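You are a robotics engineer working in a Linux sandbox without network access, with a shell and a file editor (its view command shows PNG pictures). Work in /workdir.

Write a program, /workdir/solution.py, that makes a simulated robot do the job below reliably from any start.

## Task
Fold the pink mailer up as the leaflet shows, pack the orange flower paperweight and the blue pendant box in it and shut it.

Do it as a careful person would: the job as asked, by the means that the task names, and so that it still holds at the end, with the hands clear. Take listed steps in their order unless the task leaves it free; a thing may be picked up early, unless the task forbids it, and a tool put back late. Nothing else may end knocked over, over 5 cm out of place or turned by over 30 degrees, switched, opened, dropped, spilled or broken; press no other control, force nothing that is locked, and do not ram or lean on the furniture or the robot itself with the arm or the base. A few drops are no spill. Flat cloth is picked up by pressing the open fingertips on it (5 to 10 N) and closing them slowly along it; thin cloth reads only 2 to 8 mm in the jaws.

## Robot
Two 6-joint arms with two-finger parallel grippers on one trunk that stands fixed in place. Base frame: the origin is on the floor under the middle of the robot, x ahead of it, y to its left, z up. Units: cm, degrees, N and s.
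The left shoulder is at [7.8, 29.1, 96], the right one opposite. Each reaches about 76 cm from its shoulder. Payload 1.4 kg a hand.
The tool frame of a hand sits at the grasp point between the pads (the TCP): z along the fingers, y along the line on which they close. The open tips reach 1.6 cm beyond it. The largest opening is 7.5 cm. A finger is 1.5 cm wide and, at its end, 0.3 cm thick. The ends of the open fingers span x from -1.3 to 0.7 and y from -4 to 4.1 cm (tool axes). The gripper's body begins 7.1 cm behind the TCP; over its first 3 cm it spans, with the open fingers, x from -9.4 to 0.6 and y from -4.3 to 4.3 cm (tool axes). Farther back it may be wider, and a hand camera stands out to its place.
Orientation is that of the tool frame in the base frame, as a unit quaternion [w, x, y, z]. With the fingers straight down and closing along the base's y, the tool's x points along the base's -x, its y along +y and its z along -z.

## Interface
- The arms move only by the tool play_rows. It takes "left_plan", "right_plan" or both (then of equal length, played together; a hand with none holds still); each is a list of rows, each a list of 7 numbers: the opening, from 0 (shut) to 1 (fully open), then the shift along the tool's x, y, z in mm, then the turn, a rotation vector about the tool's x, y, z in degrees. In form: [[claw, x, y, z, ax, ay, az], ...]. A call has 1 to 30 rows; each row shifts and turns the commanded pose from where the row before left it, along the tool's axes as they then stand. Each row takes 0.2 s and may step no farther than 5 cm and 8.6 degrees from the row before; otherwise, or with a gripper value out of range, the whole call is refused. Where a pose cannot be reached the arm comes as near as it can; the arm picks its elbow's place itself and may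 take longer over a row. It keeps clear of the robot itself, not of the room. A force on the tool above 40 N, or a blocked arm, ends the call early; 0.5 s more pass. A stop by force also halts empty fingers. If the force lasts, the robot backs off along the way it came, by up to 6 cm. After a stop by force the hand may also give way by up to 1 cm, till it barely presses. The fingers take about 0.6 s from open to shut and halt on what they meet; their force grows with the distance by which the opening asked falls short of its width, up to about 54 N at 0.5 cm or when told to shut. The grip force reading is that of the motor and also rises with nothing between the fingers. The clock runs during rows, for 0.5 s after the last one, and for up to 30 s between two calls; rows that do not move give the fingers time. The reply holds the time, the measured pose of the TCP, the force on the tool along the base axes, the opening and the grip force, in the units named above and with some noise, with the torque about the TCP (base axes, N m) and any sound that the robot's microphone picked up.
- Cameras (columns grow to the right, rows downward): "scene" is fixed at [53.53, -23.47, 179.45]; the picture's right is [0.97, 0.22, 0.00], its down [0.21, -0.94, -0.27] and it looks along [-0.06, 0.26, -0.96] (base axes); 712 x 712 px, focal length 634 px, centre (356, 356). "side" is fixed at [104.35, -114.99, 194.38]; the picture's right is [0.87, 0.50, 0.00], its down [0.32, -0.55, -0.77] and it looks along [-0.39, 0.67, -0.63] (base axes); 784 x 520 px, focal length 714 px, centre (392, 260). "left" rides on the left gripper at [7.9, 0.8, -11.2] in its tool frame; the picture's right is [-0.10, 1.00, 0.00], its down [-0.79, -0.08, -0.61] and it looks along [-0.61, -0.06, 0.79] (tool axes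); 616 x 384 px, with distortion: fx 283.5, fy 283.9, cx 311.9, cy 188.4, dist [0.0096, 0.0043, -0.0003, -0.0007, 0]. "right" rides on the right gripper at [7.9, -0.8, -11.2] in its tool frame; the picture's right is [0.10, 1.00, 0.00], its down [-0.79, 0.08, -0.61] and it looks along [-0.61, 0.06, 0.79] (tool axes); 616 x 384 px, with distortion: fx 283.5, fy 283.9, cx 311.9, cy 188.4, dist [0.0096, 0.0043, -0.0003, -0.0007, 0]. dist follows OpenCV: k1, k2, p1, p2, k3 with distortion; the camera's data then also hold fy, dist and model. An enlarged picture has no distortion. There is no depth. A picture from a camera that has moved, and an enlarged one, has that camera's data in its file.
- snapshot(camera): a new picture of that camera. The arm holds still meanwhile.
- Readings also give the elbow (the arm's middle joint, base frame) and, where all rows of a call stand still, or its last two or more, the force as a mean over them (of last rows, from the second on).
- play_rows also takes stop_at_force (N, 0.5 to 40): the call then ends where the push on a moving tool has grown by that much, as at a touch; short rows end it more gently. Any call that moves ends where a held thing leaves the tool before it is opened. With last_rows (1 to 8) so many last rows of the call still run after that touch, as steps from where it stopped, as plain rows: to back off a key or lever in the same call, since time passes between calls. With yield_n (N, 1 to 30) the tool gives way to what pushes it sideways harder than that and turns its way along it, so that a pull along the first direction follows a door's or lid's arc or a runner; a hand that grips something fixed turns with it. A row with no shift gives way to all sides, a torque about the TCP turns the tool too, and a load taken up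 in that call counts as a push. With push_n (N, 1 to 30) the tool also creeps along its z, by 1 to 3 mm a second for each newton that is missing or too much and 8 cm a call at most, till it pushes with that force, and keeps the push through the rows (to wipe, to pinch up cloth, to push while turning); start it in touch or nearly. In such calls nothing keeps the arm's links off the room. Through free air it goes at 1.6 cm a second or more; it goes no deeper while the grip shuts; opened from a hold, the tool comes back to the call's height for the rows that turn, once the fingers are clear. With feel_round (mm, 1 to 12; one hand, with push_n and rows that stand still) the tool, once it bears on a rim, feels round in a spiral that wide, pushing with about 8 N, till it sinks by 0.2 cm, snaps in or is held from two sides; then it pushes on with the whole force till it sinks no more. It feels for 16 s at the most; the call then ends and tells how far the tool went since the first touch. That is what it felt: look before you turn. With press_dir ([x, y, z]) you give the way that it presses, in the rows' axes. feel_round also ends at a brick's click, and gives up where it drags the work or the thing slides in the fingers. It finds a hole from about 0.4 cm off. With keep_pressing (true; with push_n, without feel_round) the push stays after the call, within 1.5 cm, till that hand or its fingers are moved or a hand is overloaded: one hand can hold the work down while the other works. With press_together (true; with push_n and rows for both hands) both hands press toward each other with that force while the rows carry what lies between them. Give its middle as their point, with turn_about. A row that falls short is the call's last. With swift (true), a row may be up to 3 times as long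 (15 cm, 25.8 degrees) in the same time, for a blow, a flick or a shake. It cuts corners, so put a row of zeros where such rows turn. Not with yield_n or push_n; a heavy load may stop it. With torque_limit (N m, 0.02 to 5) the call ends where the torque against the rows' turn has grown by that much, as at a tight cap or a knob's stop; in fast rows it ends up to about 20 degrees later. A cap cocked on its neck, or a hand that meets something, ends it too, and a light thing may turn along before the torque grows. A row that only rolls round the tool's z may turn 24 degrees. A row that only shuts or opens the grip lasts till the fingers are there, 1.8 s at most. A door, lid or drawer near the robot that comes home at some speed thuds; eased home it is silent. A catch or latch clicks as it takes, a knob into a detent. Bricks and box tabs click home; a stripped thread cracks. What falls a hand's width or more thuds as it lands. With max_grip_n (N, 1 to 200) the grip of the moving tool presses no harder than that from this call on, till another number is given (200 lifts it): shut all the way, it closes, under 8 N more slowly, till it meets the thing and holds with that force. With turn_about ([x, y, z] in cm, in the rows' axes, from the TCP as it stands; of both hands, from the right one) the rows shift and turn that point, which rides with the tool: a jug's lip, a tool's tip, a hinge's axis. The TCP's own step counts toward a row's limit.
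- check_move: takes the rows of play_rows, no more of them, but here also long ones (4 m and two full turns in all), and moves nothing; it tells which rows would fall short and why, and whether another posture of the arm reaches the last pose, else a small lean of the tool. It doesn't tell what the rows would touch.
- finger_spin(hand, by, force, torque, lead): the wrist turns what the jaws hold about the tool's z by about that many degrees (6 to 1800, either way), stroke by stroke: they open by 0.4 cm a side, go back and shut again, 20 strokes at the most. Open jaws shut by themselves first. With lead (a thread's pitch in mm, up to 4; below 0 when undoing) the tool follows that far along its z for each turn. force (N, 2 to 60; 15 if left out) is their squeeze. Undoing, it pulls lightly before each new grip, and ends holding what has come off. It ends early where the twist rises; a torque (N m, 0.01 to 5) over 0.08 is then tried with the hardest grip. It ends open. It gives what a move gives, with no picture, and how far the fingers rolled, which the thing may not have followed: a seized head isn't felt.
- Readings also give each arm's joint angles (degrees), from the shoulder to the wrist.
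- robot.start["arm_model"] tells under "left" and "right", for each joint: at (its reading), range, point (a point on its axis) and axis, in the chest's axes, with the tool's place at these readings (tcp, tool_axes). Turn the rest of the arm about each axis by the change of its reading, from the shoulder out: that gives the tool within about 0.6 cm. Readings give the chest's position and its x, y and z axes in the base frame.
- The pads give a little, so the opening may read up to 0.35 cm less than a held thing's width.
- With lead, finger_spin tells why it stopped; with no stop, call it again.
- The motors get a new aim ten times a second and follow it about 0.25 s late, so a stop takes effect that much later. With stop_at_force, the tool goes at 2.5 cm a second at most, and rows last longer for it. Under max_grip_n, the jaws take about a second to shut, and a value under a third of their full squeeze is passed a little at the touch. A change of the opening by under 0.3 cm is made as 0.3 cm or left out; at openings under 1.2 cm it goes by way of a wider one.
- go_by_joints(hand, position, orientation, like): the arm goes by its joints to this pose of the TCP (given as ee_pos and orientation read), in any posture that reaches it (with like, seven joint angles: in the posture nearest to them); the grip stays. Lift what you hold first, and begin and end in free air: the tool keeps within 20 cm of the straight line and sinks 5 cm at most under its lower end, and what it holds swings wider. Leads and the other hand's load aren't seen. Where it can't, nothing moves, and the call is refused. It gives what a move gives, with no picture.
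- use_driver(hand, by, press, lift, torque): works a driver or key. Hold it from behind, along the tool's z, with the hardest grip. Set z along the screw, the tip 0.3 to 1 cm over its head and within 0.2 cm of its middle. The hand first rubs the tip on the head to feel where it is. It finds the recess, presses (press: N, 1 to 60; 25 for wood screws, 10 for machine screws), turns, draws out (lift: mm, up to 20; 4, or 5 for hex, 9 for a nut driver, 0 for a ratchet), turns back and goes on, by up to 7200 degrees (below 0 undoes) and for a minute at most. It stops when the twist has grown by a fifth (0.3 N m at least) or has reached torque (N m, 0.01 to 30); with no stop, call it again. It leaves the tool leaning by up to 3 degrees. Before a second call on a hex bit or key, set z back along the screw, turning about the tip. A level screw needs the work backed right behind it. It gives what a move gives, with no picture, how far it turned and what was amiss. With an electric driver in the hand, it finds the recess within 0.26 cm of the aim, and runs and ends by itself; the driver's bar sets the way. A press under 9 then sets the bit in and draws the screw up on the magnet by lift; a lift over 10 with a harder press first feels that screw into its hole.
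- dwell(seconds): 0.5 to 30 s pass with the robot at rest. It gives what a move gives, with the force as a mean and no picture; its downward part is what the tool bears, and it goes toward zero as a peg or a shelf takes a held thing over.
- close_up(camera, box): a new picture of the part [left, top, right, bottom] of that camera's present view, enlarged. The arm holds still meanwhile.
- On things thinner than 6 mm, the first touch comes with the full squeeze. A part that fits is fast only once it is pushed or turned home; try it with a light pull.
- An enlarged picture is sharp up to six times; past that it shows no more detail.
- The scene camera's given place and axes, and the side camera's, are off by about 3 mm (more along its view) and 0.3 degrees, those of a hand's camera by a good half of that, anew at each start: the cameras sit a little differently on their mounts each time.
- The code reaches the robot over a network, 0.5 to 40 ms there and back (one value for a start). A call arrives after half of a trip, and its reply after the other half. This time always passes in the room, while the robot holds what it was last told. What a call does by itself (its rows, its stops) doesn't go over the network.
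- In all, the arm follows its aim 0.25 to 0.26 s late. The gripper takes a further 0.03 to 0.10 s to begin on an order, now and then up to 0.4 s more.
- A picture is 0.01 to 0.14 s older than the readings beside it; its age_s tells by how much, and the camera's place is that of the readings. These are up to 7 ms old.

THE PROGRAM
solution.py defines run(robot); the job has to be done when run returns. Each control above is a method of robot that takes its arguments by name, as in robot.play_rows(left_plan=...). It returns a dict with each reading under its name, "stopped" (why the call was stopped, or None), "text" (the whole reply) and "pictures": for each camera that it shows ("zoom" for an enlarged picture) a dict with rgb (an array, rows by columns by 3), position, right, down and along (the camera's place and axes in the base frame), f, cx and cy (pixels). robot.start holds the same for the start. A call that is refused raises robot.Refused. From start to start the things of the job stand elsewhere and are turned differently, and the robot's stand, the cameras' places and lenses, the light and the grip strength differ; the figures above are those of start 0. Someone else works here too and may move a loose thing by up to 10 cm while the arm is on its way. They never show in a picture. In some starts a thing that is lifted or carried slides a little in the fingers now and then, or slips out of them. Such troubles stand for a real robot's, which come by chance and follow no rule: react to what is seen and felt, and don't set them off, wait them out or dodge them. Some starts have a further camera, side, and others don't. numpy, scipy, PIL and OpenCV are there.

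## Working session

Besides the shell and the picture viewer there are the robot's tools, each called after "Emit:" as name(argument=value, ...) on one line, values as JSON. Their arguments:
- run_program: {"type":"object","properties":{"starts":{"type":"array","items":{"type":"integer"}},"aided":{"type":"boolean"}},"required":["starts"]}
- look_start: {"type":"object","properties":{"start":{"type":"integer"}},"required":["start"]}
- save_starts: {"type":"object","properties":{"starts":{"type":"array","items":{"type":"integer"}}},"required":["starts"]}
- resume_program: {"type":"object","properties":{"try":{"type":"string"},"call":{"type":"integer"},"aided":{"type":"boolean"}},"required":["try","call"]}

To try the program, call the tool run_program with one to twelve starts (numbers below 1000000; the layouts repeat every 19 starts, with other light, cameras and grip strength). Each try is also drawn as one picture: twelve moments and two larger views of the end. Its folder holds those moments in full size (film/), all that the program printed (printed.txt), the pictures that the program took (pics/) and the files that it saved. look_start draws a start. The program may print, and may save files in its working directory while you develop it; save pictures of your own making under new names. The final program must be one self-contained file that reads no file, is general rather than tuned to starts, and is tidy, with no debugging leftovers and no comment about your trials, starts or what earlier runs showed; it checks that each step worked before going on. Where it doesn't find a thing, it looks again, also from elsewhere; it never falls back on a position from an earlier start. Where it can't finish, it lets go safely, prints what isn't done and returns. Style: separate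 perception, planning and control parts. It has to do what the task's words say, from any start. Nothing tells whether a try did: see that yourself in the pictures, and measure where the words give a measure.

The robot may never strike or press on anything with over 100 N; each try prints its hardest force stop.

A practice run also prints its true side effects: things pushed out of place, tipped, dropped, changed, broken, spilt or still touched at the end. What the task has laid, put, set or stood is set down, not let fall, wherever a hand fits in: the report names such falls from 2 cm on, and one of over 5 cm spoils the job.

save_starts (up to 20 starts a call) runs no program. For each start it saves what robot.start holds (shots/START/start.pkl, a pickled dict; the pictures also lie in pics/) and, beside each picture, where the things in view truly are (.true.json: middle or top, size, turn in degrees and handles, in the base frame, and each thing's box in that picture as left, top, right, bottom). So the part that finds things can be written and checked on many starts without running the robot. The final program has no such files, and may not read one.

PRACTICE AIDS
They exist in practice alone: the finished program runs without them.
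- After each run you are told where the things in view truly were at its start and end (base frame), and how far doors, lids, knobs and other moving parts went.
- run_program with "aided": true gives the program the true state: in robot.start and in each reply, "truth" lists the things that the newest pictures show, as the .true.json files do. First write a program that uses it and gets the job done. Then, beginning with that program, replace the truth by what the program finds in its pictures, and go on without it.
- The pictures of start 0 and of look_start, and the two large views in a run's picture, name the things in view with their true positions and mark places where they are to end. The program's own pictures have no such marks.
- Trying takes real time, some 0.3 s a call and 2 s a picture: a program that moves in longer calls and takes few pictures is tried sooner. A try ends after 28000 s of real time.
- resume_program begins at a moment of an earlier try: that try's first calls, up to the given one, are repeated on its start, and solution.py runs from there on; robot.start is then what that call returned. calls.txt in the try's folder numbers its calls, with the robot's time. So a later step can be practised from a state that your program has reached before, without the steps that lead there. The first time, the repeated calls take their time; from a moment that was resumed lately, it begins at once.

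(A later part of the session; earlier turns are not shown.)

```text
truly, parts that move: pink mailer back wall turns from 90 (shut) to 0 (open) degrees: -0 at the start, -0.1 to 91.5 on the way, 91.2 at the end; pink mailer left back ear turns from 90 (shut) to 0 (open) degrees: 0 at the start, 0 to 148 on the way, 89.5 at the end; pink mailer left outer wall turns from 90 (shut) to 0 (open) degrees: -0 at the start, -1.2 to 90.6 on the way, 89.5 at the end; pink mailer left wall top turns from 90 (shut) to 0 (open) degrees: -0 at the start, -0.2 to 98.8 on the way, 81.2 at the end; pink mailer front wall turns from 90 (shut) to 0 (open) degrees: 0 at the start, 0 to 154.6 on the way, 89.3 at the end; pink mailer lid turns from 90 (shut) to 0 (open) degrees: -0 at the start, -5.5 to 91.5 on the way, 91.4 at the end; pink mailer left lid wing turns from 90 (shut) to 0 (open) degrees: 0 at the start, 0 to 158.5 on the way, 90.4 at the end; pink mailer left front ear turns from 90 (shut) to 0 (open) degrees: -0 at the start, -58.4 to 155.9 on the way, 89.4 at the end
 TF=83 RFE=92 RBE=89 ROW=90 RWT=80 RIW=100 RLW=92 LFE=92 LBE=89 LOW=90 LWT=80 LIW=100 LLW=91 agree 0.90 cpu 4.6
TRUE [ 43.5   3.  -89. ] FW=90 BW=90 TF=82 RFE=90 RBE=90 ROW=90 RWT=80 RIW=100 RLW=91 LFE=89 LBE=89 LOW=90 LWT=81 LIW=98 LLW=91 | err [-0.58  0.3   0.07] 
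MARK 950  stage 8 t 0 real 3007
STEP tip the lid call 950
  plan left 13
   in_place [ 0.01  0.   -0.  ] 0.88 179
TEXT 968 ['stopped in row 1 (left hand): the held thing left the tool; the commanded pose is now the measured one']
Trying to tip the lid: the left hand is held up
LOOK [ 42.15   3.22 -88.9 ] FW=91 BW=91 L=-2 TF=74 RFE=92 RBE=89 ROW=90 RWT=80 RIW=100 RLW=92 LFE=92 LBE=89 LOW=90 LWT=80 LIW=100 LLW=91 agree 0.91 cpu 10.9
TRUE [ 42.7   2.9 -89. ] FW=90 BW=90 L=-1 TF=73 RFE=89 RBE=89 ROW=90 RWT=80 RIW=100 RLW=91 LFE=89 LBE=89 LOW=90 LWT=81 LIW=98 LLW=90 | err [-0.55  0.32  0.1 ] 
MARK 978  stage 8 t 0 real 3069
STEP tip the lid call 978
  plan left 13
   in_place [0.01 0.01 0.04] 0.89 198
TEXT 996 ['stopped in row 29 (left hand): the held thing left the tool; the commanded pose is now the measured one']
TEXT 999 ['stopped in row 1 (left hand): the held thing left the tool; the commanded pose is now the measured one']
LOOK [ 42.07   3.55 -92.77] FW=92 BW=91 L=26 TF=83 RFE=92 RBE=88 ROW=89 RWT=80 RIW=100 RLW=93 LFE=92 LBE=89 LOW=90 LWT=80 LIW=100 LLW=93 agree 0.92 cpu 10.3
TRUE [ 42.6   3.3 -93. ] FW=91 BW=91 L=26 TF=82 RFE=90 RBE=89 ROW=90 RWT=80 RIW=99 RLW=91 LFE=90 LBE=89 LOW=90 LWT=81 LIW=98 LLW=90 | err [-0.53  0.25  0.23] 
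MARK 1006  stage 8 t 0 real 3147
STEP shut the lid call 1006
  plan left 0
   in_place [ 0.03 -0.   -0.13] 0.91 201
LOOK [ 40.98   3.92 -89.25] FW=91 BW=91 L=85 TF=85 RFE=92 RBE=88 ROW=89 RWT=80 RIW=100 RLW=60 LFE=92 LBE=89 LOW=90 LWT=80 LIW=100 LLW=88 agree 0.89 cpu 4.9
TRUE [ 41.5   3.6 -90. ] FW=90 BW=91 L=84 TF=95 RFE=89 RBE=89 ROW=90 RWT=80 RIW=99 RLW=91 LFE=89 LBE=90 LOW=90 LWT=81 LIW=98 LLW=90 | err [-0.52  0.32  0.75] TF=-10 RLW=-31
MARK 1035  stage 8 t 0 real 3231
STEP press the lid home call 1035
  plan left 0
   in_place [ 0.04  0.01 -0.43] 0.89 206
LOOK [ 41.8    4.24 -89.24] FW=89 BW=92 L=92 TF=84 RFE=116 RBE=88 ROW=92 RWT=80 RIW=100 RLW=62 LFE=92 LBE=89 LOW=90 LWT=80 LIW=100 LLW=88 agree 0.89 cpu 10.0
TRUE [ 42.4   4.  -90. ] FW=89 BW=91 L=91 TF=88 RFE=89 RBE=89 ROW=90 RWT=80 RIW=99 RLW=91 LFE=89 LBE=90 LOW=90 LWT=81 LIW=98 LLW=90 | err [-0.6   0.24  0.76] TF=-4 RFE=27 RLW=-29
MARK 1053  stage 8 t 0 real 3283

start 125: the program ran to its end; ended at 1493 s after 779 calls; force stops 0; side effects: none; picture: runs/108_start125/film.png
truly, at the start (base frame, cm): pink mailer middle [31.3, 11.8, 74.1], turned -20.0 degrees; orange flower paperweight middle [57.3, -14.4, 76.2], turned 30.0 degrees; pink mailer inside top [31.4, 12.2, 74.3], turned -20.0 degrees; blue pendant box middle [52.1, -5.3, 76.1], turned 35.0 degrees; pink mailer back wall middle [34.0, 19.1, 74.1], turned to -0.0 degrees (shut 90.0, open 0.0); pink mailer front wall middle [28.6, 4.5, 74.1], turned to 0.0 degrees (shut 90.0, open 0.0); pink mailer left outer wall middle [20.5, 15.8, 74.1], turned to -0.0 degrees (shut 90.0, open 0.0); pink mailer left back ear middle [23.9, 22.7, 74.1], turned to 0.0 degrees (shut 90.0, open 0.0); pink mailer right outer wall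 middle [42.1, 7.8, 74.1], turned to -0.0 degrees (shut 90.0, open 0.0); pink mailer left front ear middle [18.6, 8.4, 74.1], turned to -0.0 degrees (shut 90.0, open 0.0); pink mailer left wall top middle [17.7, 16.9, 74.1], turned to -0.0 degrees (shut 90.0, open 0.0); pink mailer right back ear middle [44.0, 15.2, 74.1], turned to 0.0 degrees (shut 90.0, open 0.0); pink mailer right front ear middle [38.7, 0.9, 74.1], turned to -0.0 degrees (shut 90.0, open 0.0); pink mailer lid middle [36.7, 26.3, 74.1], turned to -0.0 degrees (shut 90.0, open 0.0); pink mailer right wall top middle [44.9, 6.8, 74.1], turned to -0.0 degrees (shut 90.0, open 0.0); pink mailer left inner wall middle [15.0, 17.9, 74.1], turned to -0.0 degrees (shut 90.0, open 0.0)
truly, at the end (base frame, cm): pink mailer middle [39.0, 11.5, 74.1], turned -82.0 degrees; orange flower paperweight middle [40.1, 8.4, 75.4], turned 49.0 degrees; pink mailer inside top [39.4, 11.5, 74.3], turned -82.0 degrees; blue pendant box middle [38.2, 14.9, 75.3], turned 97.0 degrees; pink mailer left wall top middle [37.8, 19.9, 79.5], turned to 80.8 degrees (shut 90.0, open 0.0); pink mailer left front ear middle [34.9, 19.5, 76.7], turned to 89.4 degrees (shut 90.0, open 0.0); pink mailer left outer wall middle [37.7, 20.2, 76.8], turned to 89.5 degrees (shut 90.0, open 0.0); pink mailer left lid wing middle [38.0, 19.0, 77.4], turned to 92.2 degrees (shut 90.0, open 0.0); pink mailer left inner wall middle [37.8, 19.5, 77.0], turned to 98.3 degrees (shut 90.0, open 0.0); pink mailer left back ear middle [40.6, 20.3, 76.6], turned to 89.5 degrees (shut 90.0, open 0.0); pink mailer lid middle [39.1, 11.5, 79.3], turned to 90.8 degrees (shut 90.0, open 0.0); pink mailer tuck flap middle [34.2, 10.8, 76.8], turned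 to 88.8 degrees (shut 90.0, open 0.0); pink mailer front wall middle [33.9, 10.7, 76.8], turned to 89.3 degrees (shut 90.0, open 0.0); pink mailer back wall middle [44.1, 12.2, 76.8], turned to 91.1 degrees (shut 90.0, open 0.0); mailer leaflet middle [60.7, 44.7, 87.3], turned -44.0 degrees; pink mailer right wall top middle [40.3, 3.0, 79.5], turned to 78.4 degrees (shut 90.0, open 0.0)
truly, parts that move: pink mailer back wall turns from 90 (shut) to 0 (open) degrees: -0 at the start, -0.3 to 91.7 on the way, 91.1 at the end; pink mailer front wall turns from 90 (shut) to 0 (open) degrees: 0 at the start, 0 to 157.7 on the way, 89.3 at the end; pink mailer left outer wall turns from 90 (shut) to 0 (open) degrees: -0 at the start, -0.3 to 90.6 on the way, 89.5 at the end; pink mailer left back ear turns from 90 (shut) to 0 (open) degrees: 0 at the start, 0 to 155.2 on the way, 89.5 at the end; pink mailer right outer wall turns from 90 (shut) to 0 (open) degrees: -0 at the start, -0.1 to 90.6 on the way, 89.6 at the end; pink mailer left front ear turns from 90 (shut) to 0 (open) degrees: -0 at the start, -68.2 to 149.6 on the way, 89.4 at the end; pink mailer left wall top turns from 90 (shut) to 0 (open) degrees: -0 at the start, -0.1 to 97.6 on the way, 80.8 at the end; pink mailer right back ear turns from 90 (shut) to 0 (open) degrees: 0 at the start, 0 to 147.7 on the way, 89.5 at the end
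=100 LLW=93 agree 0.90 cpu 1.9
TRUE [ 38.2  11.7 -81. ] FW=91 BW=90 L=-1 RFE=90 RBE=90 ROW=90 RWT=78 RIW=101 RLW=62 LFE=90 LBE=89 LOW=90 LWT=81 LIW=98 LLW=92 | err [0.33 0.38 0.59] RFE=6 LBE=-5
MARK 660  stage 7 t 0 real 2088
STEP fold in the right lid wing call 660
  plan right 15
   in_place [-0.01  0.    0.13] 0.89 93
LOOK [ 38.69  12.06 -80.82] FW=92 BW=92 L=-2 TF=1 RFE=95 RBE=88 ROW=90 RWT=80 RIW=100 RLW=93 LFE=89 LBE=84 LOW=90 LWT=80 LIW=100 LLW=93 agree 0.91 cpu 1.8
TRUE [ 38.4  11.7 -81. ] FW=91 BW=90 RFE=90 RBE=90 ROW=90 RWT=78 RIW=101 RLW=92 LFE=90 LBE=89 LOW=90 LWT=81 LIW=98 LLW=92 | err [0.29 0.36 0.18] RFE=6 LBE=-5
MARK 685  stage 7 t 0 real 2168
STAGE tuck the lid in
STEP bend the tuck flap call 685
  plan right 20
   in_place [0.01 0.01 0.07] 0.91 107
LOOK [ 39.    12.15 -80.23] FW=92 BW=91 TF=56 RFE=95 RBE=88 ROW=91 RWT=80 RIW=100 RLW=90 LFE=89 LBE=84 LOW=90 LWT=80 LIW=100 LLW=93 agree 0.93 cpu 2.9
TRUE [ 38.7  11.8 -80. ] FW=91 BW=90 L=2 TF=55 RFE=90 RBE=90 ROW=90 RWT=78 RIW=101 RLW=89 LFE=90 LBE=89 LOW=90 LWT=81 LIW=98 LLW=92 | err [ 0.3   0.35 -0.23] RFE=6 LBE=-5
MARK 708  stage 8 t 0 real 2271
STEP fold in the tuck flap call 708
  plan left 0
   in_place [0. 0. 0.] 0.92 233
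LOOK [ 38.96  12.13 -80.06] FW=92 BW=91 TF=82 RFE=95 RBE=88 ROW=91 RWT=80 RIW=100 RLW=90 LFE=89 LBE=84 LOW=91 LWT=80 LIW=100 LLW=93 agree 0.92 cpu 2.8
TRUE [ 38.7  11.8 -80. ] FW=91 BW=90 TF=80 RFE=90 RBE=90 ROW=90 RWT=78 RIW=101 RLW=89 LFE=89 LBE=89 LOW=90 LWT=81 LIW=98 LLW=92 | err [ 0.26  0.33 -0.06] RFE=6 LBE=-5
MARK 731  stage 8 t 0 real 2325
STEP tip the lid call 731
  plan left 7
   in_place [0.01 0.   0.11] 0.91 222
LOOK [ 38.82  11.84 -80.6 ] FW=92 BW=91 L=31 TF=83 RFE=95 RBE=88 ROW=90 RWT=80 RIW=100 RLW=90 LFE=89 LBE=84 LOW=91 LWT=80 LIW=100 LLW=93 agree 0.90 cpu 6.7
TRUE [ 38.5  11.5 -81. ] FW=91 BW=91 L=31 TF=81 RFE=90 RBE=90 ROW=90 RWT=78 RIW=101 RLW=89 LFE=90 LBE=90 LOW=90 LWT=81 LIW=98 LLW=92 | err [0.32 0.34 0.4 ] RFE=6 LBE=-6
MARK 752  stage 8 t 0 real 2394
STEP shut the lid call 752
  plan left 0
   in_place [-0.01  0.01  0.  ] 0.84 110
LOOK [ 39.34  11.84 -81.27] FW=90 BW=91 L=90 TF=82 RFE=95 RBE=88 ROW=90 RWT=80 RIW=100 RLW=74 LFE=89 LBE=84 LOW=91 LWT=80 LIW=100 LLW=69 agree 0.93 cpu 5.6
TRUE [ 39.   11.5 -82. ] FW=89 BW=91 L=91 TF=89 RFE=89 RBE=90 ROW=90 RWT=78 RIW=101 RLW=89 LFE=89 LBE=90 LOW=90 LWT=81 LIW=98 LLW=92 | err [0.34 0.34 0.73] TF=-7 RFE=6 RLW=-15 LBE=-6 LLW=-24
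MARK 779  stage 8 t 0 real 2479

start 126: the program ran to its end; ended at 1668 s after 880 calls; force stops 0; side effects: none; picture: runs/108_start126/film.png
truly, at the start (base frame, cm): pink mailer middle [32.3, 10.8, 74.1], turned -57.0 degrees; orange flower paperweight middle [54.6, -11.0, 76.2], turned -41.0 degrees; pink mailer inside top [32.6, 11.1, 74.3], turned -57.0 degrees; blue pendant box middle [61.6, -3.1, 76.1], turned -36.0 degrees; pink mailer left back ear middle [32.7, 24.0, 74.1], turned to 0.0 degrees (shut 90.0, open 0.0); pink mailer left outer wall middle [25.9, 20.4, 74.1], turned to -0.0 degrees (shut 90.0, open 0.0); pink mailer back wall middle [38.8, 15.1, 74.1], turned to -0.0 degrees (shut 90.0, open 0.0); pink mailer left lid wing middle [39.9, 27.4, 74.1], turned to 0.0 degrees (shut 90.0, open 0.0); pink mailer left wall top middle [24.3, 22.9, 74.1], turned to -0.0 degrees (shut 90.0, open 0.0); pink mailer left inner wall middle [22.7, 25.3, 74.1], turned to -0.0 degrees (shut 90.0, open 0.0); pink mailer lid middle [45.1, 19.3, 74.1], turned to -0.0 degrees (shut 90.0, open 0.0); pink mailer left front ear middle [19.9, 15.6, 74.1], turned to -0.0 degrees (shut 90.0, open 0.0); pink mailer front wall middle [25.8, 6.6, 74.1], turned to 0.0 degrees (shut 90.0, open 0.0); pink mailer tuck flap middle [51.2, 23.4, 74.1], turned to -0.0 degrees (shut 90.0, open 0.0); pink mailer right back ear middle [44.6, 6.1, 74.1], turned to 0.0 degrees (shut 90.0, open 0.0); pink mailer right lid wing middle [50.5, 11.4, 74.1], turned to 0.0 degrees (shut 90.0, open 0.0)
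truly, at the end (base frame, cm): pink mailer middle [44.4, 5.8, 74.1], turned -83.0 degrees; orange flower paperweight middle [44.8, 2.1, 75.4], turned -86.0 degrees; pink mailer inside top [44.8, 5.9, 74.3], turned -83.0 degrees; blue pendant box middle [43.9, 8.8, 75.3], turned -83.0 degrees; mailer leaflet middle [52.2, 44.5, 87.3], turned -52.0 degrees; pink mailer left wall top middle [43.3, 14.3, 79.5], turned to 81.6 degrees (shut 90.0, open 0.0); pink mailer left front ear middle [40.4, 13.9, 76.7], turned to 89.4 degrees (shut 90.0, open 0.0); pink mailer left outer wall middle [43.2, 14.6, 76.8], turned to 89.5 degrees (shut 90.0, open 0.0); pink mailer left inner wall middle [43.3, 13.9, 77.0], turned to 97.5 degrees (shut 90.0, open 0.0); pink mailer left lid wing middle [43.5, 13.5, 77.3], turned to 91.1 degrees (shut 90.0, open 0.0); pink mailer left back ear middle [46.1, 14.7, 76.6], turned to 89.5 degrees (shut 90.0, open 0.0); pink mailer lid middle [44.4, 5.9, 79.2], turned to 91.4 degrees (shut 90.0, open 0.0); pink mailer front wall middle [39.2, 5.2, 76.8], turned to 89.3 degrees (shut 90.0, open 0.0); pink mailer tuck flap middle [39.5, 5.2, 76.7], turned to 88.1 degrees (shut 90.0, open 0.0); pink mailer right wall top middle [45.5, -2.6, 79.5], turned to 79.5 degrees (shut 90.0, open 0.0); pink mailer right front ear middle [42.5, -3.0, 76.7], turned to 89.4 degrees (shut 90.0, open 0.0)
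truly, parts that move: pink mailer left back ear turns from 90 (shut) to 0 (open) degrees: 0 at the start, -0.5 to 153.6 on the way, 89.5 at the end; pink mailer left outer wall turns from 90 (shut) to 0 (open) degrees: -0 at the start, -0.7 to 90.6 on the way, 89.5 at the end; pink mailer back wall turns from 90 (shut) to 0 (open) degrees: -0 at the start, -0.1 to 91.5 on the way, 91.1 at the end; pink mailer left lid wing turns from 90 (shut) to 0 (open) degrees: 0 at the start, -0.1 to 152.8 on the way, 91.1 at the end; pink mailer left wall top turns from 90 (shut) to 0 (open) degrees: -0 at the start, -0.1 to 91.1 on the way, 81.6 at the end; pink mailer left inner wall turns from 90 (shut) to 0 (open) degrees: -0 at the start, -0 to 111.9 on the way, 97.5 at the end; pink mailer lid turns from 90 (shut) to 0 (open) degrees: -0 at the start, -7.8 to 91.5 on the way, 91.4 at the end; pink mailer left front ear turns from 90 (shut) to 0 (open) degrees: -0 at the start, -40.5 to 166.2 on the way, 89.4 at the end
 real 2329
STEP fold in the right lid wing call 754
  plan right 13
   in_place [-0.01  0.05  0.09] 0.91 91
LOOK [ 43.57   6.82 -82.49] FW=92 BW=91 L=-2 RFE=84 RBE=91 ROW=90 RWT=80 RIW=100 RLW=91 LFE=92 LBE=88 LOW=90 LWT=80 LIW=100 LLW=91 agree 0.93 cpu 2.9
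TRUE [ 43.9   6.7 -82. ] FW=91 BW=90 L=-1 RFE=90 RBE=89 ROW=90 RWT=79 RIW=100 RLW=89 LFE=90 LBE=89 LOW=90 LWT=82 LIW=98 LLW=91 | err [-0.33  0.12 -0.49] RFE=-6
MARK 777  stage 7 t 0 real 2413
STAGE tuck the lid in
STEP bend the tuck flap call 777
  plan right 11
   in_place [0.   0.05 0.09] 0.89 102
LOOK [ 43.65   6.89 -82.  ] FW=92 BW=90 TF=56 RFE=96 RBE=91 ROW=90 RWT=80 RIW=100 RLW=91 LFE=92 LBE=88 LOW=90 LWT=80 LIW=100 LLW=91 agree 0.92 cpu 4.9
TRUE [ 44.    6.8 -82. ] FW=91 BW=90 TF=55 RFE=90 RBE=89 ROW=90 RWT=79 RIW=100 RLW=89 LFE=90 LBE=89 LOW=90 LWT=82 LIW=98 LLW=91 | err [-0.35  0.09  0.  ] RFE=6
MARK 798  stage 8 t 0 real 2518
STEP fold in the tuck flap call 798
  plan left 4
   in_place [-0.    0.04 -0.02] 0.91 212
TEXT 816 ['stopped in row 1 (left hand): the held thing left the tool; the commanded pose is now the measured one']
LOOK [ 44.13   6.56 -82.06] FW=92 BW=90 TF=83 RFE=92 RBE=91 ROW=90 RWT=80 RIW=100 RLW=91 LFE=91 LBE=88 LOW=90 LWT=80 LIW=100 LLW=91 agree 0.93 cpu 5.3
TRUE [ 44.5   6.5 -82. ] FW=91 BW=90 L=1 TF=81 RFE=90 RBE=89 ROW=90 RWT=79 RIW=100 RLW=89 LFE=90 LBE=89 LOW=90 LWT=82 LIW=98 LLW=91 | err [-0.37  0.06 -0.06] 
MARK 827  stage 8 t 0 real 2581
STEP tip the lid call 827
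  plan left 9
   in_place [0.01 0.04 0.01] 0.94 152
TEXT 845 ['stopped in row 2 (left hand): the held thing left the tool; the commanded pose is now the measured one']
LOOK [ 43.77   5.99 -83.39] FW=92 BW=91 L=32 TF=85 RFE=96 RBE=91 ROW=91 RWT=80 RIW=100 RLW=90 LFE=91 LBE=88 LOW=90 LWT=80 LIW=100 LLW=92 agree 0.94 cpu 11.5
TRUE [ 44.2   5.8 -83. ] FW=91 BW=91 L=32 TF=82 RFE=90 RBE=89 ROW=90 RWT=79 RIW=100 RLW=89 LFE=90 LBE=90 LOW=90 LWT=82 LIW=98 LLW=91 | err [-0.43  0.19 -0.39] RFE=6
MARK 854  stage 8 t 0 real 2650
STEP shut the lid call 854
  plan left 0
   in_place [-0.02  0.03  0.12] 0.83 46
LOOK [ 43.95   5.96 -82.81] FW=90 BW=91 L=92 TF=112 RFE=116 RBE=91 ROW=91 RWT=80 RIW=100 RLW=72 LFE=91 LBE=88 LOW=90 LWT=80 LIW=100 LLW=60 agree 0.90 cpu 12.5
TRUE [ 44.4   5.8 -83. ] FW=89 BW=91 L=91 TF=88 RFE=89 RBE=89 ROW=90 RWT=80 RIW=100 RLW=89 LFE=89 LBE=90 LOW=90 LWT=82 LIW=98 LLW=91 | err [-0.45  0.16  0.19] TF=24 RFE=27 RLW=-17 LLW=-31
MARK 880  stage 8 t 0 real 2728

start 127: the program ran to its end; ended at 1377 s after 731 calls; force stops 0; side effects: none; picture: runs/108_start127/film.png
truly, at the start (base frame, cm): pink mailer middle [37.1, 20.0, 74.1], turned -64.0 degrees; orange flower paperweight middle [38.8, -13.4, 76.2], turned -178.0 degrees; pink mailer inside top [37.5, 20.1, 74.3], turned -64.0 degrees; blue pendant box middle [39.1, -23.9, 76.1], turned -173.0 degrees; purple gift board middle [38.9, -19.4, 74.5], turned -178.0 degrees; pink mailer front wall middle [30.1, 16.6, 74.1], turned to 0.0 degrees (shut 90.0, open 0.0); pink mailer left front ear middle [25.6, 26.3, 74.1], turned to -0.0 degrees (shut 90.0, open 0.0); pink mailer right front ear middle [34.9, 7.0, 74.1], turned to -0.0 degrees (shut 90.0, open 0.0); pink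 mailer right inner wall middle [44.7, 4.3, 74.1], turned to -0.0 degrees (shut 90.0, open 0.0); pink mailer left outer wall middle [32.1, 30.3, 74.1], turned to -0.0 degrees (shut 90.0, open 0.0); pink mailer right wall top middle [43.4, 6.9, 74.1], turned to -0.0 degrees (shut 90.0, open 0.0); pink mailer right outer wall middle [42.1, 9.6, 74.1], turned to -0.0 degrees (shut 90.0, open 0.0); pink mailer left wall top middle [30.8, 33.0, 74.1], turned to -0.0 degrees (shut 90.0, open 0.0); pink mailer back wall middle [44.2, 23.4, 74.1], turned to -0.0 degrees (shut 90.0, open 0.0); pink mailer left inner wall middle [29.6, 35.6, 74.1], turned to -0.0 degrees (shut 90.0, open 0.0); pink mailer left back ear middle [39.4, 33.0, 74.1], turned to 0.0 degrees (shut 90.0, open 0.0)
truly, at the end (base frame, cm): pink mailer middle [44.3, 13.8, 74.1], turned -88.0 degrees; orange flower paperweight middle [44.5, 10.5, 75.4], turned -106.0 degrees; pink mailer inside top [44.7, 13.8, 74.3], turned -88.0 degrees; blue pendant box middle [44.1, 16.9, 75.3], turned -87.0 degrees; pink mailer left wall top middle [43.9, 22.3, 79.5], turned to 87.9 degrees (shut 90.0, open 0.0); pink mailer left front ear middle [41.0, 22.2, 76.7], turned to 89.4 degrees (shut 90.0, open 0.0); pink mailer left lid wing middle [44.0, 21.6, 77.4], turned to 88.8 degrees (shut 90.0, open 0.0); pink mailer left outer wall middle [43.9, 22.7, 76.8], turned to 89.5 degrees (shut 90.0, open 0.0); pink mailer left inner wall middle [43.9, 22.0, 76.9], turned to 91.4 degrees (shut 90.0, open 0.0); pink mailer left back ear middle [46.8, 22.5, 76.6], turned to 89.4 degrees (shut 90.0, open 0.0); purple gift board middle [38.9, -19.4, 74.5], turned -178.0 degrees; pink mailer lid middle [44.3, 13.8, 79.3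], turned to 91.0 degrees (shut 90.0, open 0.0); pink mailer front wall middle [39.1, 13.6, 76.8], turned to 89.3 degrees (shut 90.0, open 0.0); pink mailer tuck flap middle [39.4, 13.6, 76.8], turned to 88.5 degrees (shut 90.0, open 0.0); pink mailer back wall middle [49.4, 14.0, 76.8], turned to 91.1 degrees (shut 90.0, open 0.0); pink mailer right wall top middle [44.6, 5.3, 79.5], turned to 81.7 degrees (shut 90.0, open 0.0)
truly, parts that move: pink mailer front wall turns from 90 (shut) to 0 (open) degrees: 0 at the start, 0 to 159.4 on the way, 89.3 at the end; pink mailer left front ear turns from 90 (shut) to 0 (open) degrees: -0 at the start, -73.5 to 162.4 on the way, 89.4 at the end; pink mailer right front ear turns from 90 (shut) to 0 (open) degrees: -0 at the start, -73.5 to 152.7 on the way, 89.4 at the end; pink mailer right inner wall turns from 90 (shut) to 0 (open) degrees: -0 at the start, -0.1 to 109.8 on the way, 97.5 at the end; pink mailer left outer wall turns from 90 (shut) to 0 (open) degrees: -0 at the start, -0.1 to 90.6 on the way, 89.5 at the end; pink mailer right wall top turns from 90 (shut) to 0 (open) degrees: -0 at the start, -0.4 to 95 on the way, 81.7 at the end; pink mailer right outer wall turns from 90 (shut) to 0 (open) degrees: -0 at the start, -0.1 to 90.5 on the way, 89.5 at the end; pink mailer left wall top turns from 90 (shut) to 0 (open) degrees: -0 at the start, -0 to 96.4 on the way, 87.9 at the end
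2 -83. ] FW=90 BW=90 L=-1 RFE=89 RBE=89 ROW=90 RWT=82 RIW=98 RLW=63 LFE=89 LBE=89 LOW=90 LWT=81 LIW=98 LLW=88 | err [-0.62 -0.04 -0.1 ] RBE=4
MARK 612  stage 7 t 0 real 1911
STEP fold in the right lid wing call 612
  plan right 16
   in_place [-0.    0.01 -0.07] 0.87 123
LOOK [ 42.11  14.12 -85.04] FW=91 BW=91 L=-2 TF=1 RFE=92 RBE=93 ROW=90 RWT=80 RIW=100 RLW=94 LFE=88 LBE=92 LOW=90 LWT=80 LIW=100 LLW=88 agree 0.88 cpu 2.8
TRUE [ 42.8  14.1 -85. ] FW=90 BW=90 RFE=89 RBE=89 ROW=90 RWT=82 RIW=98 RLW=93 LFE=89 LBE=89 LOW=90 LWT=85 LIW=94 LLW=88 | err [-0.69  0.02 -0.04] RBE=4 LWT=-5 LIW=6
MARK 636  stage 7 t 0 real 1999
STAGE tuck the lid in
STEP bend the tuck flap call 636
  plan right 13
   in_place [ 0.    0.01 -0.01] 0.86 129
LOOK [ 42.65  14.3  -85.23] FW=91 BW=90 TF=57 RFE=92 RBE=93 ROW=90 RWT=80 RIW=100 RLW=94 LFE=88 LBE=92 LOW=90 LWT=80 LIW=100 LLW=88 agree 0.85 cpu 6.4
TRUE [ 43.3  14.3 -85. ] FW=90 BW=90 TF=56 RFE=89 RBE=89 ROW=90 RWT=82 RIW=98 RLW=93 LFE=89 LBE=89 LOW=90 LWT=88 LIW=91 LLW=88 | err [-0.65  0.   -0.23] RBE=4 LWT=-8 LIW=9
MARK 659  stage 8 t 0 real 2111
STEP fold in the tuck flap call 659
  plan left 2
   in_place [ 0.    0.02 -0.02] 0.80 22
LOOK [ 43.55  14.12 -87.36] FW=91 BW=92 TF=82 RFE=92 RBE=93 ROW=90 RWT=80 RIW=100 RLW=94 LFE=88 LBE=92 LOW=90 LWT=80 LIW=100 LLW=88 agree 0.88 cpu 6.0
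TRUE [ 44.2  14.2 -87. ] FW=90 BW=91 L=1 TF=81 RFE=89 RBE=89 ROW=90 RWT=82 RIW=98 RLW=93 LFE=89 LBE=89 LOW=90 LWT=88 LIW=91 LLW=88 | err [-0.65 -0.08 -0.36] RBE=4 LWT=-8 LIW=9
MARK 680  stage 8 t 0 real 2166
STEP tip the lid call 680
  plan left 10
   in_place [ 0.01 -0.    0.15] 0.81 36
LOOK [ 43.29  13.76 -87.82] FW=92 BW=92 L=31 TF=82 RFE=92 RBE=93 ROW=90 RWT=80 RIW=100 RLW=96 LFE=88 LBE=92 LOW=90 LWT=80 LIW=100 LLW=89 agree 0.88 cpu 5.2
TRUE [ 43.9  13.8 -88. ] FW=91 BW=91 L=32 TF=81 RFE=90 RBE=89 ROW=90 RWT=82 RIW=98 RLW=93 LFE=89 LBE=89 LOW=90 LWT=88 LIW=91 LLW=88 | err [-0.61 -0.04  0.18] RBE=4 RLW=3 LWT=-8 LIW=9
MARK 703  stage 8 t 0 real 2228
STEP shut the lid call 703
  plan left 0
   in_place [0.23 0.   0.12] 0.59 37
LOOK [ 43.63  13.87 -87.67] FW=90 BW=92 L=91 TF=84 RFE=92 RBE=93 ROW=90 RWT=80 RIW=100 RLW=66 LFE=88 LBE=92 LOW=91 LWT=80 LIW=100 LLW=72 agree 0.91 cpu 13.8
TRUE [ 44.3  13.8 -88. ] FW=89 BW=91 L=91 TF=88 RFE=89 RBE=89 ROW=90 RWT=82 RIW=98 RLW=93 LFE=89 LBE=89 LOW=90 LWT=88 LIW=91 LLW=89 | err [-0.67  0.07  0.33] TF=-4 RBE=4 RLW=-27 LWT=-8 LIW=9 LLW=-17
MARK 731  stage 8 t 0 real 2321

start 128: the program ran to its end; ended at 2085 s after 1027 calls; force stops 0; side effects: none; picture: runs/108_start128/film.png
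truly, at the start (base frame, cm): pink mailer middle [22.6, 9.7, 74.1], turned -50.0 degrees; orange flower paperweight middle [57.6, 11.7, 76.2], turned 161.0 degrees; pink mailer inside top [22.9, 10.0, 74.3], turned -50.0 degrees; blue pendant box middle [54.2, 1.8, 76.1], turned 166.0 degrees; pink mailer left lid wing middle [28.4, 27.0, 74.1], turned to 0.0 degrees (shut 90.0, open 0.0); pink mailer right inner wall middle [33.7, -3.6, 74.1], turned to 0.0 degrees (shut 90.0, open 0.0); pink mailer right wall top middle [31.8, -1.4, 74.1], turned to 0.0 degrees (shut 90.0, open 0.0); pink mailer lid middle [34.4, 19.6, 74.1], turned to -0.0 degrees (shut 90.0, open 0.0); pink mailer left back ear middle [21.6, 22.9, 74.1], turned to 0.0 degrees (shut 90.0, open 0.0); pink mailer right outer wall middle [29.9, 0.9, 74.1], turned to -0.0 degrees (shut 90.0, open 0.0); pink mailer right front ear middle [23.5, -3.4, 74.1], turned to -0.0 degrees (shut 90.0, open 0.0); pink mailer tuck flap middle [40.0, 24.2, 74.1], turned to -0.0 degrees (shut 90.0, open 0.0); pink mailer back wall middle [28.6, 14.7, 74.1], turned to -0.0 degrees (shut 90.0, open 0.0); pink mailer right back ear middle [35.3, 6.4, 74.1], turned to 0.0 degrees (shut 90.0, open 0.0); pink mailer left outer wall middle [15.2, 18.6, 74.1], turned to -0.0 degrees (shut 90.0, open 0.0); pink mailer left wall top middle [13.3, 20.9, 74.1], turned to -0.0 degrees (shut 90.0, open 0.0)
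truly, at the end (base frame, cm): pink mailer middle [37.6, 13.2, 74.1], turned -82.0 degrees; orange flower paperweight middle [38.5, 10.3, 75.4], turned -119.0 degrees; pink mailer inside top [38.0, 13.3, 74.3], turned -82.0 degrees; blue pendant box middle [37.3, 16.6, 75.3], turned 98.0 degrees; pink mailer left wall top middle [36.5, 21.6, 79.5], turned to 79.3 degrees (shut 90.0, open 0.0); pink mailer left front ear middle [33.6, 21.3, 76.7], turned to 89.5 degrees (shut 90.0, open 0.0); pink mailer left outer wall middle [36.4, 22.0, 76.8], turned to 89.6 degrees (shut 90.0, open 0.0); pink mailer left inner wall middle [36.5, 21.3, 77.0], turned to 99.8 degrees (shut 90.0, open 0.0); pink mailer left back ear middle [39.3, 22.0, 76.7], turned to 89.5 degrees (shut 90.0, open 0.0); pink mailer lid middle [37.7, 13.2, 79.7], turned to 86.9 degrees (shut 90.0, open 0.0); pink mailer tuck flap middle [32.8, 12.6, 77.7], turned to 92.5 degrees (shut 90.0, open 0.0); pink mailer front wall middle [32.5, 12.5, 76.8], turned to 90.1 degrees (shut 90.0, open 0.0); pink mailer back wall middle [42.7, 13.9, 76.8], turned to 90.2 degrees (shut 90.0, open 0.0); mailer leaflet middle [60.3, 42.7, 87.3], turned -56.0 degrees; pink mailer right wall top middle [38.7, 4.8, 79.5], turned to 76.3 degrees (shut 90.0, open 0.0); pink mailer right lid wing middle [38.6, 5.6, 77.8], turned to 91.4 degrees (shut 90.0, open 0.0)
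truly, parts that move: pink mailer left lid wing turns from 90 (shut) to 0 (open) degrees: 0 at the start, 0 to 150.6 on the way, 89.4 at the end; pink mailer right inner wall turns from 90 (shut) to 0 (open) degrees: 0 at the start, -0.4 to 112.1 on the way, 102.7 at the end; pink mailer right wall top turns from 90 (shut) to 0 (open) degrees: 0 at the start, -0.1 to 90.6 on the way, 76.3 at the end; pink mailer lid turns from 90 (shut) to 0 (open) degrees: -0 at the start, -6.3 to 92.3 on the way, 86.9 at the end; pink mailer left back ear turns from 90 (shut) to 0 (open) degrees: 0 at the start, 0 to 152.7 on the way, 89.5 at the end; pink mailer right outer wall turns from 90 (shut) to 0 (open) degrees: -0 at the start, -0.1 to 90.5 on the way, 89.6 at the end; pink mailer right front ear turns from 90 (shut) to 0 (open) degrees: -0 at the start, -30.3 to 151.2 on the way, 89.5 at the end; pink mailer tuck flap turns from 90 (shut) to 0 (open) degrees: -0 at the start, -0 to 136.9 on the way, 92.5 at the end
RBE=90 ROW=90 RWT=76 RIW=103 RLW=63 LFE=90 LBE=89 LOW=90 LWT=79 LIW=100 LLW=90 | err [-0.64 -0.25  0.05] RBE=-3 RWT=14 RIW=-5
MARK 906  stage 7 t 0 real 2933
STEP fold in the right lid wing call 906
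  plan right 15
   in_place [-0.    0.01  0.06] 0.93 187
LOOK [ 37.69  13.38 -83.31] FW=92 BW=90 L=-3 TF=2 RFE=92 RBE=86 ROW=90 RWT=90 RIW=98 RLW=92 LFE=91 LBE=92 LOW=90 LWT=80 LIW=100 LLW=89 agree 0.93 cpu 1.4
TRUE [ 38.3  13.7 -83. ] FW=91 BW=89 RFE=90 RBE=90 ROW=90 RWT=76 RIW=103 RLW=92 LFE=90 LBE=89 LOW=90 LWT=79 LIW=100 LLW=90 | err [-0.61 -0.32 -0.31] RBE=-3 RWT=14 RIW=-5
MARK 931  stage 7 t 0 real 3020
STAGE tuck the lid in
STEP bend the tuck flap call 931
  plan right 19
   in_place [-0.01  0.01  0.08] 0.93 190
LOOK [ 37.52  13.48 -82.82] FW=93 BW=89 TF=57 RFE=92 RBE=86 ROW=90 RWT=90 RIW=98 RLW=92 LFE=91 LBE=92 LOW=90 LWT=80 LIW=100 LLW=89 agree 0.94 cpu 2.1
TRUE [ 38.2  13.8 -83. ] FW=91 BW=88 TF=56 RFE=90 RBE=89 ROW=90 RWT=76 RIW=103 RLW=92 LFE=90 LBE=89 LOW=90 LWT=79 LIW=100 LLW=89 | err [-0.68 -0.32  0.18] RBE=-3 RWT=14 RIW=-5
MARK 955  stage 8 t 0 real 3120
STEP fold in the tuck flap call 955
  plan left 0
   in_place [-0.01  0.01  0.05] 0.93 198
LOOK [ 37.45  13.34 -82.98] FW=92 BW=90 TF=83 RFE=92 RBE=86 ROW=90 RWT=90 RIW=98 RLW=92 LFE=91 LBE=92 LOW=90 LWT=80 LIW=100 LLW=89 agree 0.93 cpu 1.9
TRUE [ 38.1  13.6 -83. ] FW=91 BW=89 L=1 TF=81 RFE=90 RBE=89 ROW=90 RWT=76 RIW=103 RLW=92 LFE=90 LBE=89 LOW=90 LWT=79 LIW=100 LLW=89 | err [-0.65 -0.26  0.02] RBE=-3 RWT=14 RIW=-5
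MARK 976  stage 8 t 0 real 3164
STEP tip the lid call 976
  plan left 10
   in_place [-0.    0.   -0.01] 0.94 192
LOOK [ 37.04  13.03 -82.85] FW=92 BW=90 L=30 TF=82 RFE=92 RBE=86 ROW=90 RWT=90 RIW=98 RLW=92 LFE=91 LBE=92 LOW=90 LWT=80 LIW=100 LLW=90 agree 0.92 cpu 4.9
TRUE [ 37.7  13.3 -83. ] FW=91 BW=90 L=30 TF=81 RFE=90 RBE=90 ROW=90 RWT=76 RIW=103 RLW=91 LFE=90 LBE=90 LOW=90 LWT=79 LIW=100 LLW=89 | err [-0.66 -0.27  0.15] RBE=-3 RWT=14 RIW=-5
MARK 998  stage 8 t 0 real 3221
STEP shut the lid call 998
  plan left 0
   in_place [-0.01  0.    0.04] 0.92 194
LOOK [ 36.96  12.92 -82.21] FW=92 BW=90 L=89 TF=112 RFE=92 RBE=86 ROW=90 RWT=90 RIW=98 RLW=71 LFE=91 LBE=92 LOW=90 LWT=80 LIW=100 LLW=59 agree 0.77 cpu 4.9
TRUE [ 37.6  13.2 -82. ] FW=90 BW=90 L=87 TF=92 RFE=90 RBE=90 ROW=90 RWT=76 RIW=103 RLW=91 LFE=90 LBE=90 LOW=90 LWT=79 LIW=100 LLW=89 | err [-0.64 -0.28 -0.21] TF=19 RBE=-3 RWT=14 RIW=-5 RLW=-20 LLW=-31
MARK 1027  stage 8 t 0 real 3284

start 129: the program ran to its end; ended at 675 s after 228 calls; force stops 0; side effects: none; picture: runs/108_start129/film.png
truly, at the start (base frame, cm): pink mailer middle [30.5, 13.3, 74.1], turned -18.0 degrees; orange flower paperweight middle [49.9, -14.7, 76.2], turned 39.0 degrees; pink mailer inside top [30.6, 13.7, 74.3], turned -18.0 degrees; blue pendant box middle [43.3, -6.6, 76.1], turned 44.0 degrees; pink mailer back wall middle [32.9, 20.7, 74.1], turned to -0.0 degrees (shut 90.0, open 0.0); pink mailer right back ear middle [43.1, 17.3, 74.1], turned to 0.0 degrees (shut 90.0, open 0.0); pink mailer right outer wall middle [41.4, 9.8, 74.1], turned to -0.0 degrees (shut 90.0, open 0.0); pink mailer lid middle [35.2, 28.0, 74.1], turned to -0.0 degrees (shut 90.0, open 0.0); pink mailer right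 wall top middle [44.3, 8.9, 74.1], turned to -0.0 degrees (shut 90.0, open 0.0); pink mailer right lid wing middle [44.4, 25.1, 74.1], turned to 0.0 degrees (shut 90.0, open 0.0); pink mailer front wall middle [28.1, 5.9, 74.1], turned to 0.0 degrees (shut 90.0, open 0.0); pink mailer right front ear middle [38.4, 2.7, 74.1], turned to -0.0 degrees (shut 90.0, open 0.0); pink mailer right inner wall middle [47.1, 8.0, 74.1], turned to -0.0 degrees (shut 90.0, open 0.0); pink mailer left back ear middle [22.6, 23.9, 74.1], turned to 0.0 degrees (shut 90.0, open 0.0); pink mailer left outer wall middle [19.5, 16.8, 74.1], turned to -0.0 degrees (shut 90.0, open 0.0); pink mailer left lid wing middle [26.1, 31.0, 74.1], turned to 0.0 degrees (shut 90.0, open 0.0)
truly, at the end (base frame, cm): pink mailer middle [27.4, 17.7, 74.2], turned -83.0 degrees; orange flower paperweight middle [47.4, -15.4, 76.2], turned 60.0 degrees; pink mailer inside top [27.8, 17.7, 74.3], turned -83.0 degrees; blue pendant box middle [38.4, -10.2, 76.1], turned 65.0 degrees; pink mailer left front ear middle [19.8, 27.0, 76.7], turned to -40.3 degrees (shut 90.0, open 0.0); pink mailer left wall top middle [25.7, 32.0, 74.2], turned to -0.1 degrees (shut 90.0, open 0.0); pink mailer left back ear middle [33.7, 29.2, 74.2], turned to 0.0 degrees (shut 90.0, open 0.0); pink mailer left outer wall middle [26.0, 29.1, 74.2], turned to 0.0 degrees (shut 90.0, open 0.0); pink mailer left inner wall middle [25.3, 34.9, 74.2], turned to 0.1 degrees (shut 90.0, open 0.0); pink mailer front wall middle [22.4, 17.1, 76.8], turned to 92.9 degrees (shut 90.0, open 0.0); pink mailer left lid wing middle [41.7, 29.0, 74.2], turned to 0.1 degrees (shut 90.0, open 0.0); pink mailer back wall middle [35.2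, 18.6, 74.2], turned to -0.0 degrees (shut 90.0, open 0.0); mailer leaflet middle [56.2, 37.8, 87.3], turned -60.0 degrees; pink mailer lid middle [42.7, 19.5, 74.2], turned to 0.0 degrees (shut 90.0, open 0.0); purple gift board middle [42.2, -12.5, 74.5], turned 60.0 degrees; pink mailer tuck flap middle [50.0, 20.4, 74.2], turned to 0.0 degrees (shut 90.0, open 0.0)
truly, parts that move: pink mailer back wall turns from 90 (shut) to 0 (open) degrees: -0 at the start, -0 to 0.3 on the way, -0 at the end; pink mailer right back ear turns from 90 (shut) to 0 (open) degrees: 0 at the start, 0 to 43.1 on the way, 17 at the end; pink mailer right outer wall turns from 90 (shut) to 0 (open) degrees: -0 at the start, -0 to 0.3 on the way, 0 at the end; pink mailer lid turns from 90 (shut) to 0 (open) degrees: -0 at the start, -0 to -0 on the way, 0 at the end; pink mailer right wall top turns from 90 (shut) to 0 (open) degrees: -0 at the start, -0.1 to -0 on the way, -0 at the end; pink mailer right lid wing turns from 90 (shut) to 0 (open) degrees: 0 at the start, 0 to 0.3 on the way, 0.3 at the end; pink mailer front wall turns from 90 (shut) to 0 (open) degrees: 0 at the start, 0 to 158.9 on the way, 92.9 at the end; pink mailer right front ear turns from 90 (shut) to 0 (open) degrees: -0 at the start, -72 to -0 on the way, -40.3 at the end

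STEP fold up the back wall call 208
   find_place [ 25.86  17.53 -78.64] cpu 183.4
  move to [ 25.86  17.53 -78.64]
   find_place [ 25.86  17.53 -78.64] cpu 170.2
  move to [ 25.86  17.53 -78.64]
Trying to fold up the back wall: the arms can't get at it
LOOK [ 27.13  17.57 -83.52] FW=93 BW=-2 L=1 RFE=-40 RBE=15 RIW=-1 RLW=-1 LFE=-41 LBE=-1 LLW=3 agree 0.95 cpu 3.2
TRUE [ 27.4  17.7 -83. ] FW=93 RFE=-40 RBE=17 LFE=-40 | err [-0.27 -0.13 -0.52] 
MARK 212  stage 3 t 0 real 1836
STEP fold up the back wall call 212
   find_place [ 25.95  17.66 -78.78] cpu 132.8
  move to [ 25.95  17.66 -78.78]
   find_place [ 25.86  17.53 -78.64] cpu 162.9
  move to [ 25.86  17.53 -78.64]
Trying to fold up the back wall: the arms can't get at it
LOOK [ 27.13  17.56 -83.52] FW=93 BW=-2 L=1 TF=1 RFE=-40 RBE=16 RIW=-2 RLW=-1 LFE=-41 LBE=-2 LLW=3 agree 0.95 cpu 3.9
TRUE [ 27.4  17.7 -83. ] FW=93 RFE=-40 RBE=17 LFE=-40 | err [-0.27 -0.14 -0.52] 
MARK 216  stage 3 t 0 real 2260
STEP fold up the back wall call 216
   find_place [ 25.86  17.53 -78.64] cpu 168.7
  move to [ 25.86  17.53 -78.64]
   find_place [ 25.86  17.53 -78.64] cpu 161.1
  move to [ 25.86  17.53 -78.64]
Trying to fold up the back wall: the arms can't get at it
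LOOK [ 27.13  17.57 -83.52] FW=93 BW=-2 L=1 TF=1 RFE=-40 RBE=15 RIW=-2 RLW=-1 LFE=-40 LBE=-2 LLW=3 agree 0.95 cpu 3.4
TRUE [ 27.4  17.7 -83. ] FW=93 RFE=-40 RBE=17 LFE=-40 | err [-0.27 -0.13 -0.52] 
MARK 220  stage 3 t 0 real 2691
STEP fold up the back wall call 220
   find_place [ 25.95  17.66 -78.78] cpu 155.4
  move to [ 25.95  17.66 -78.78]
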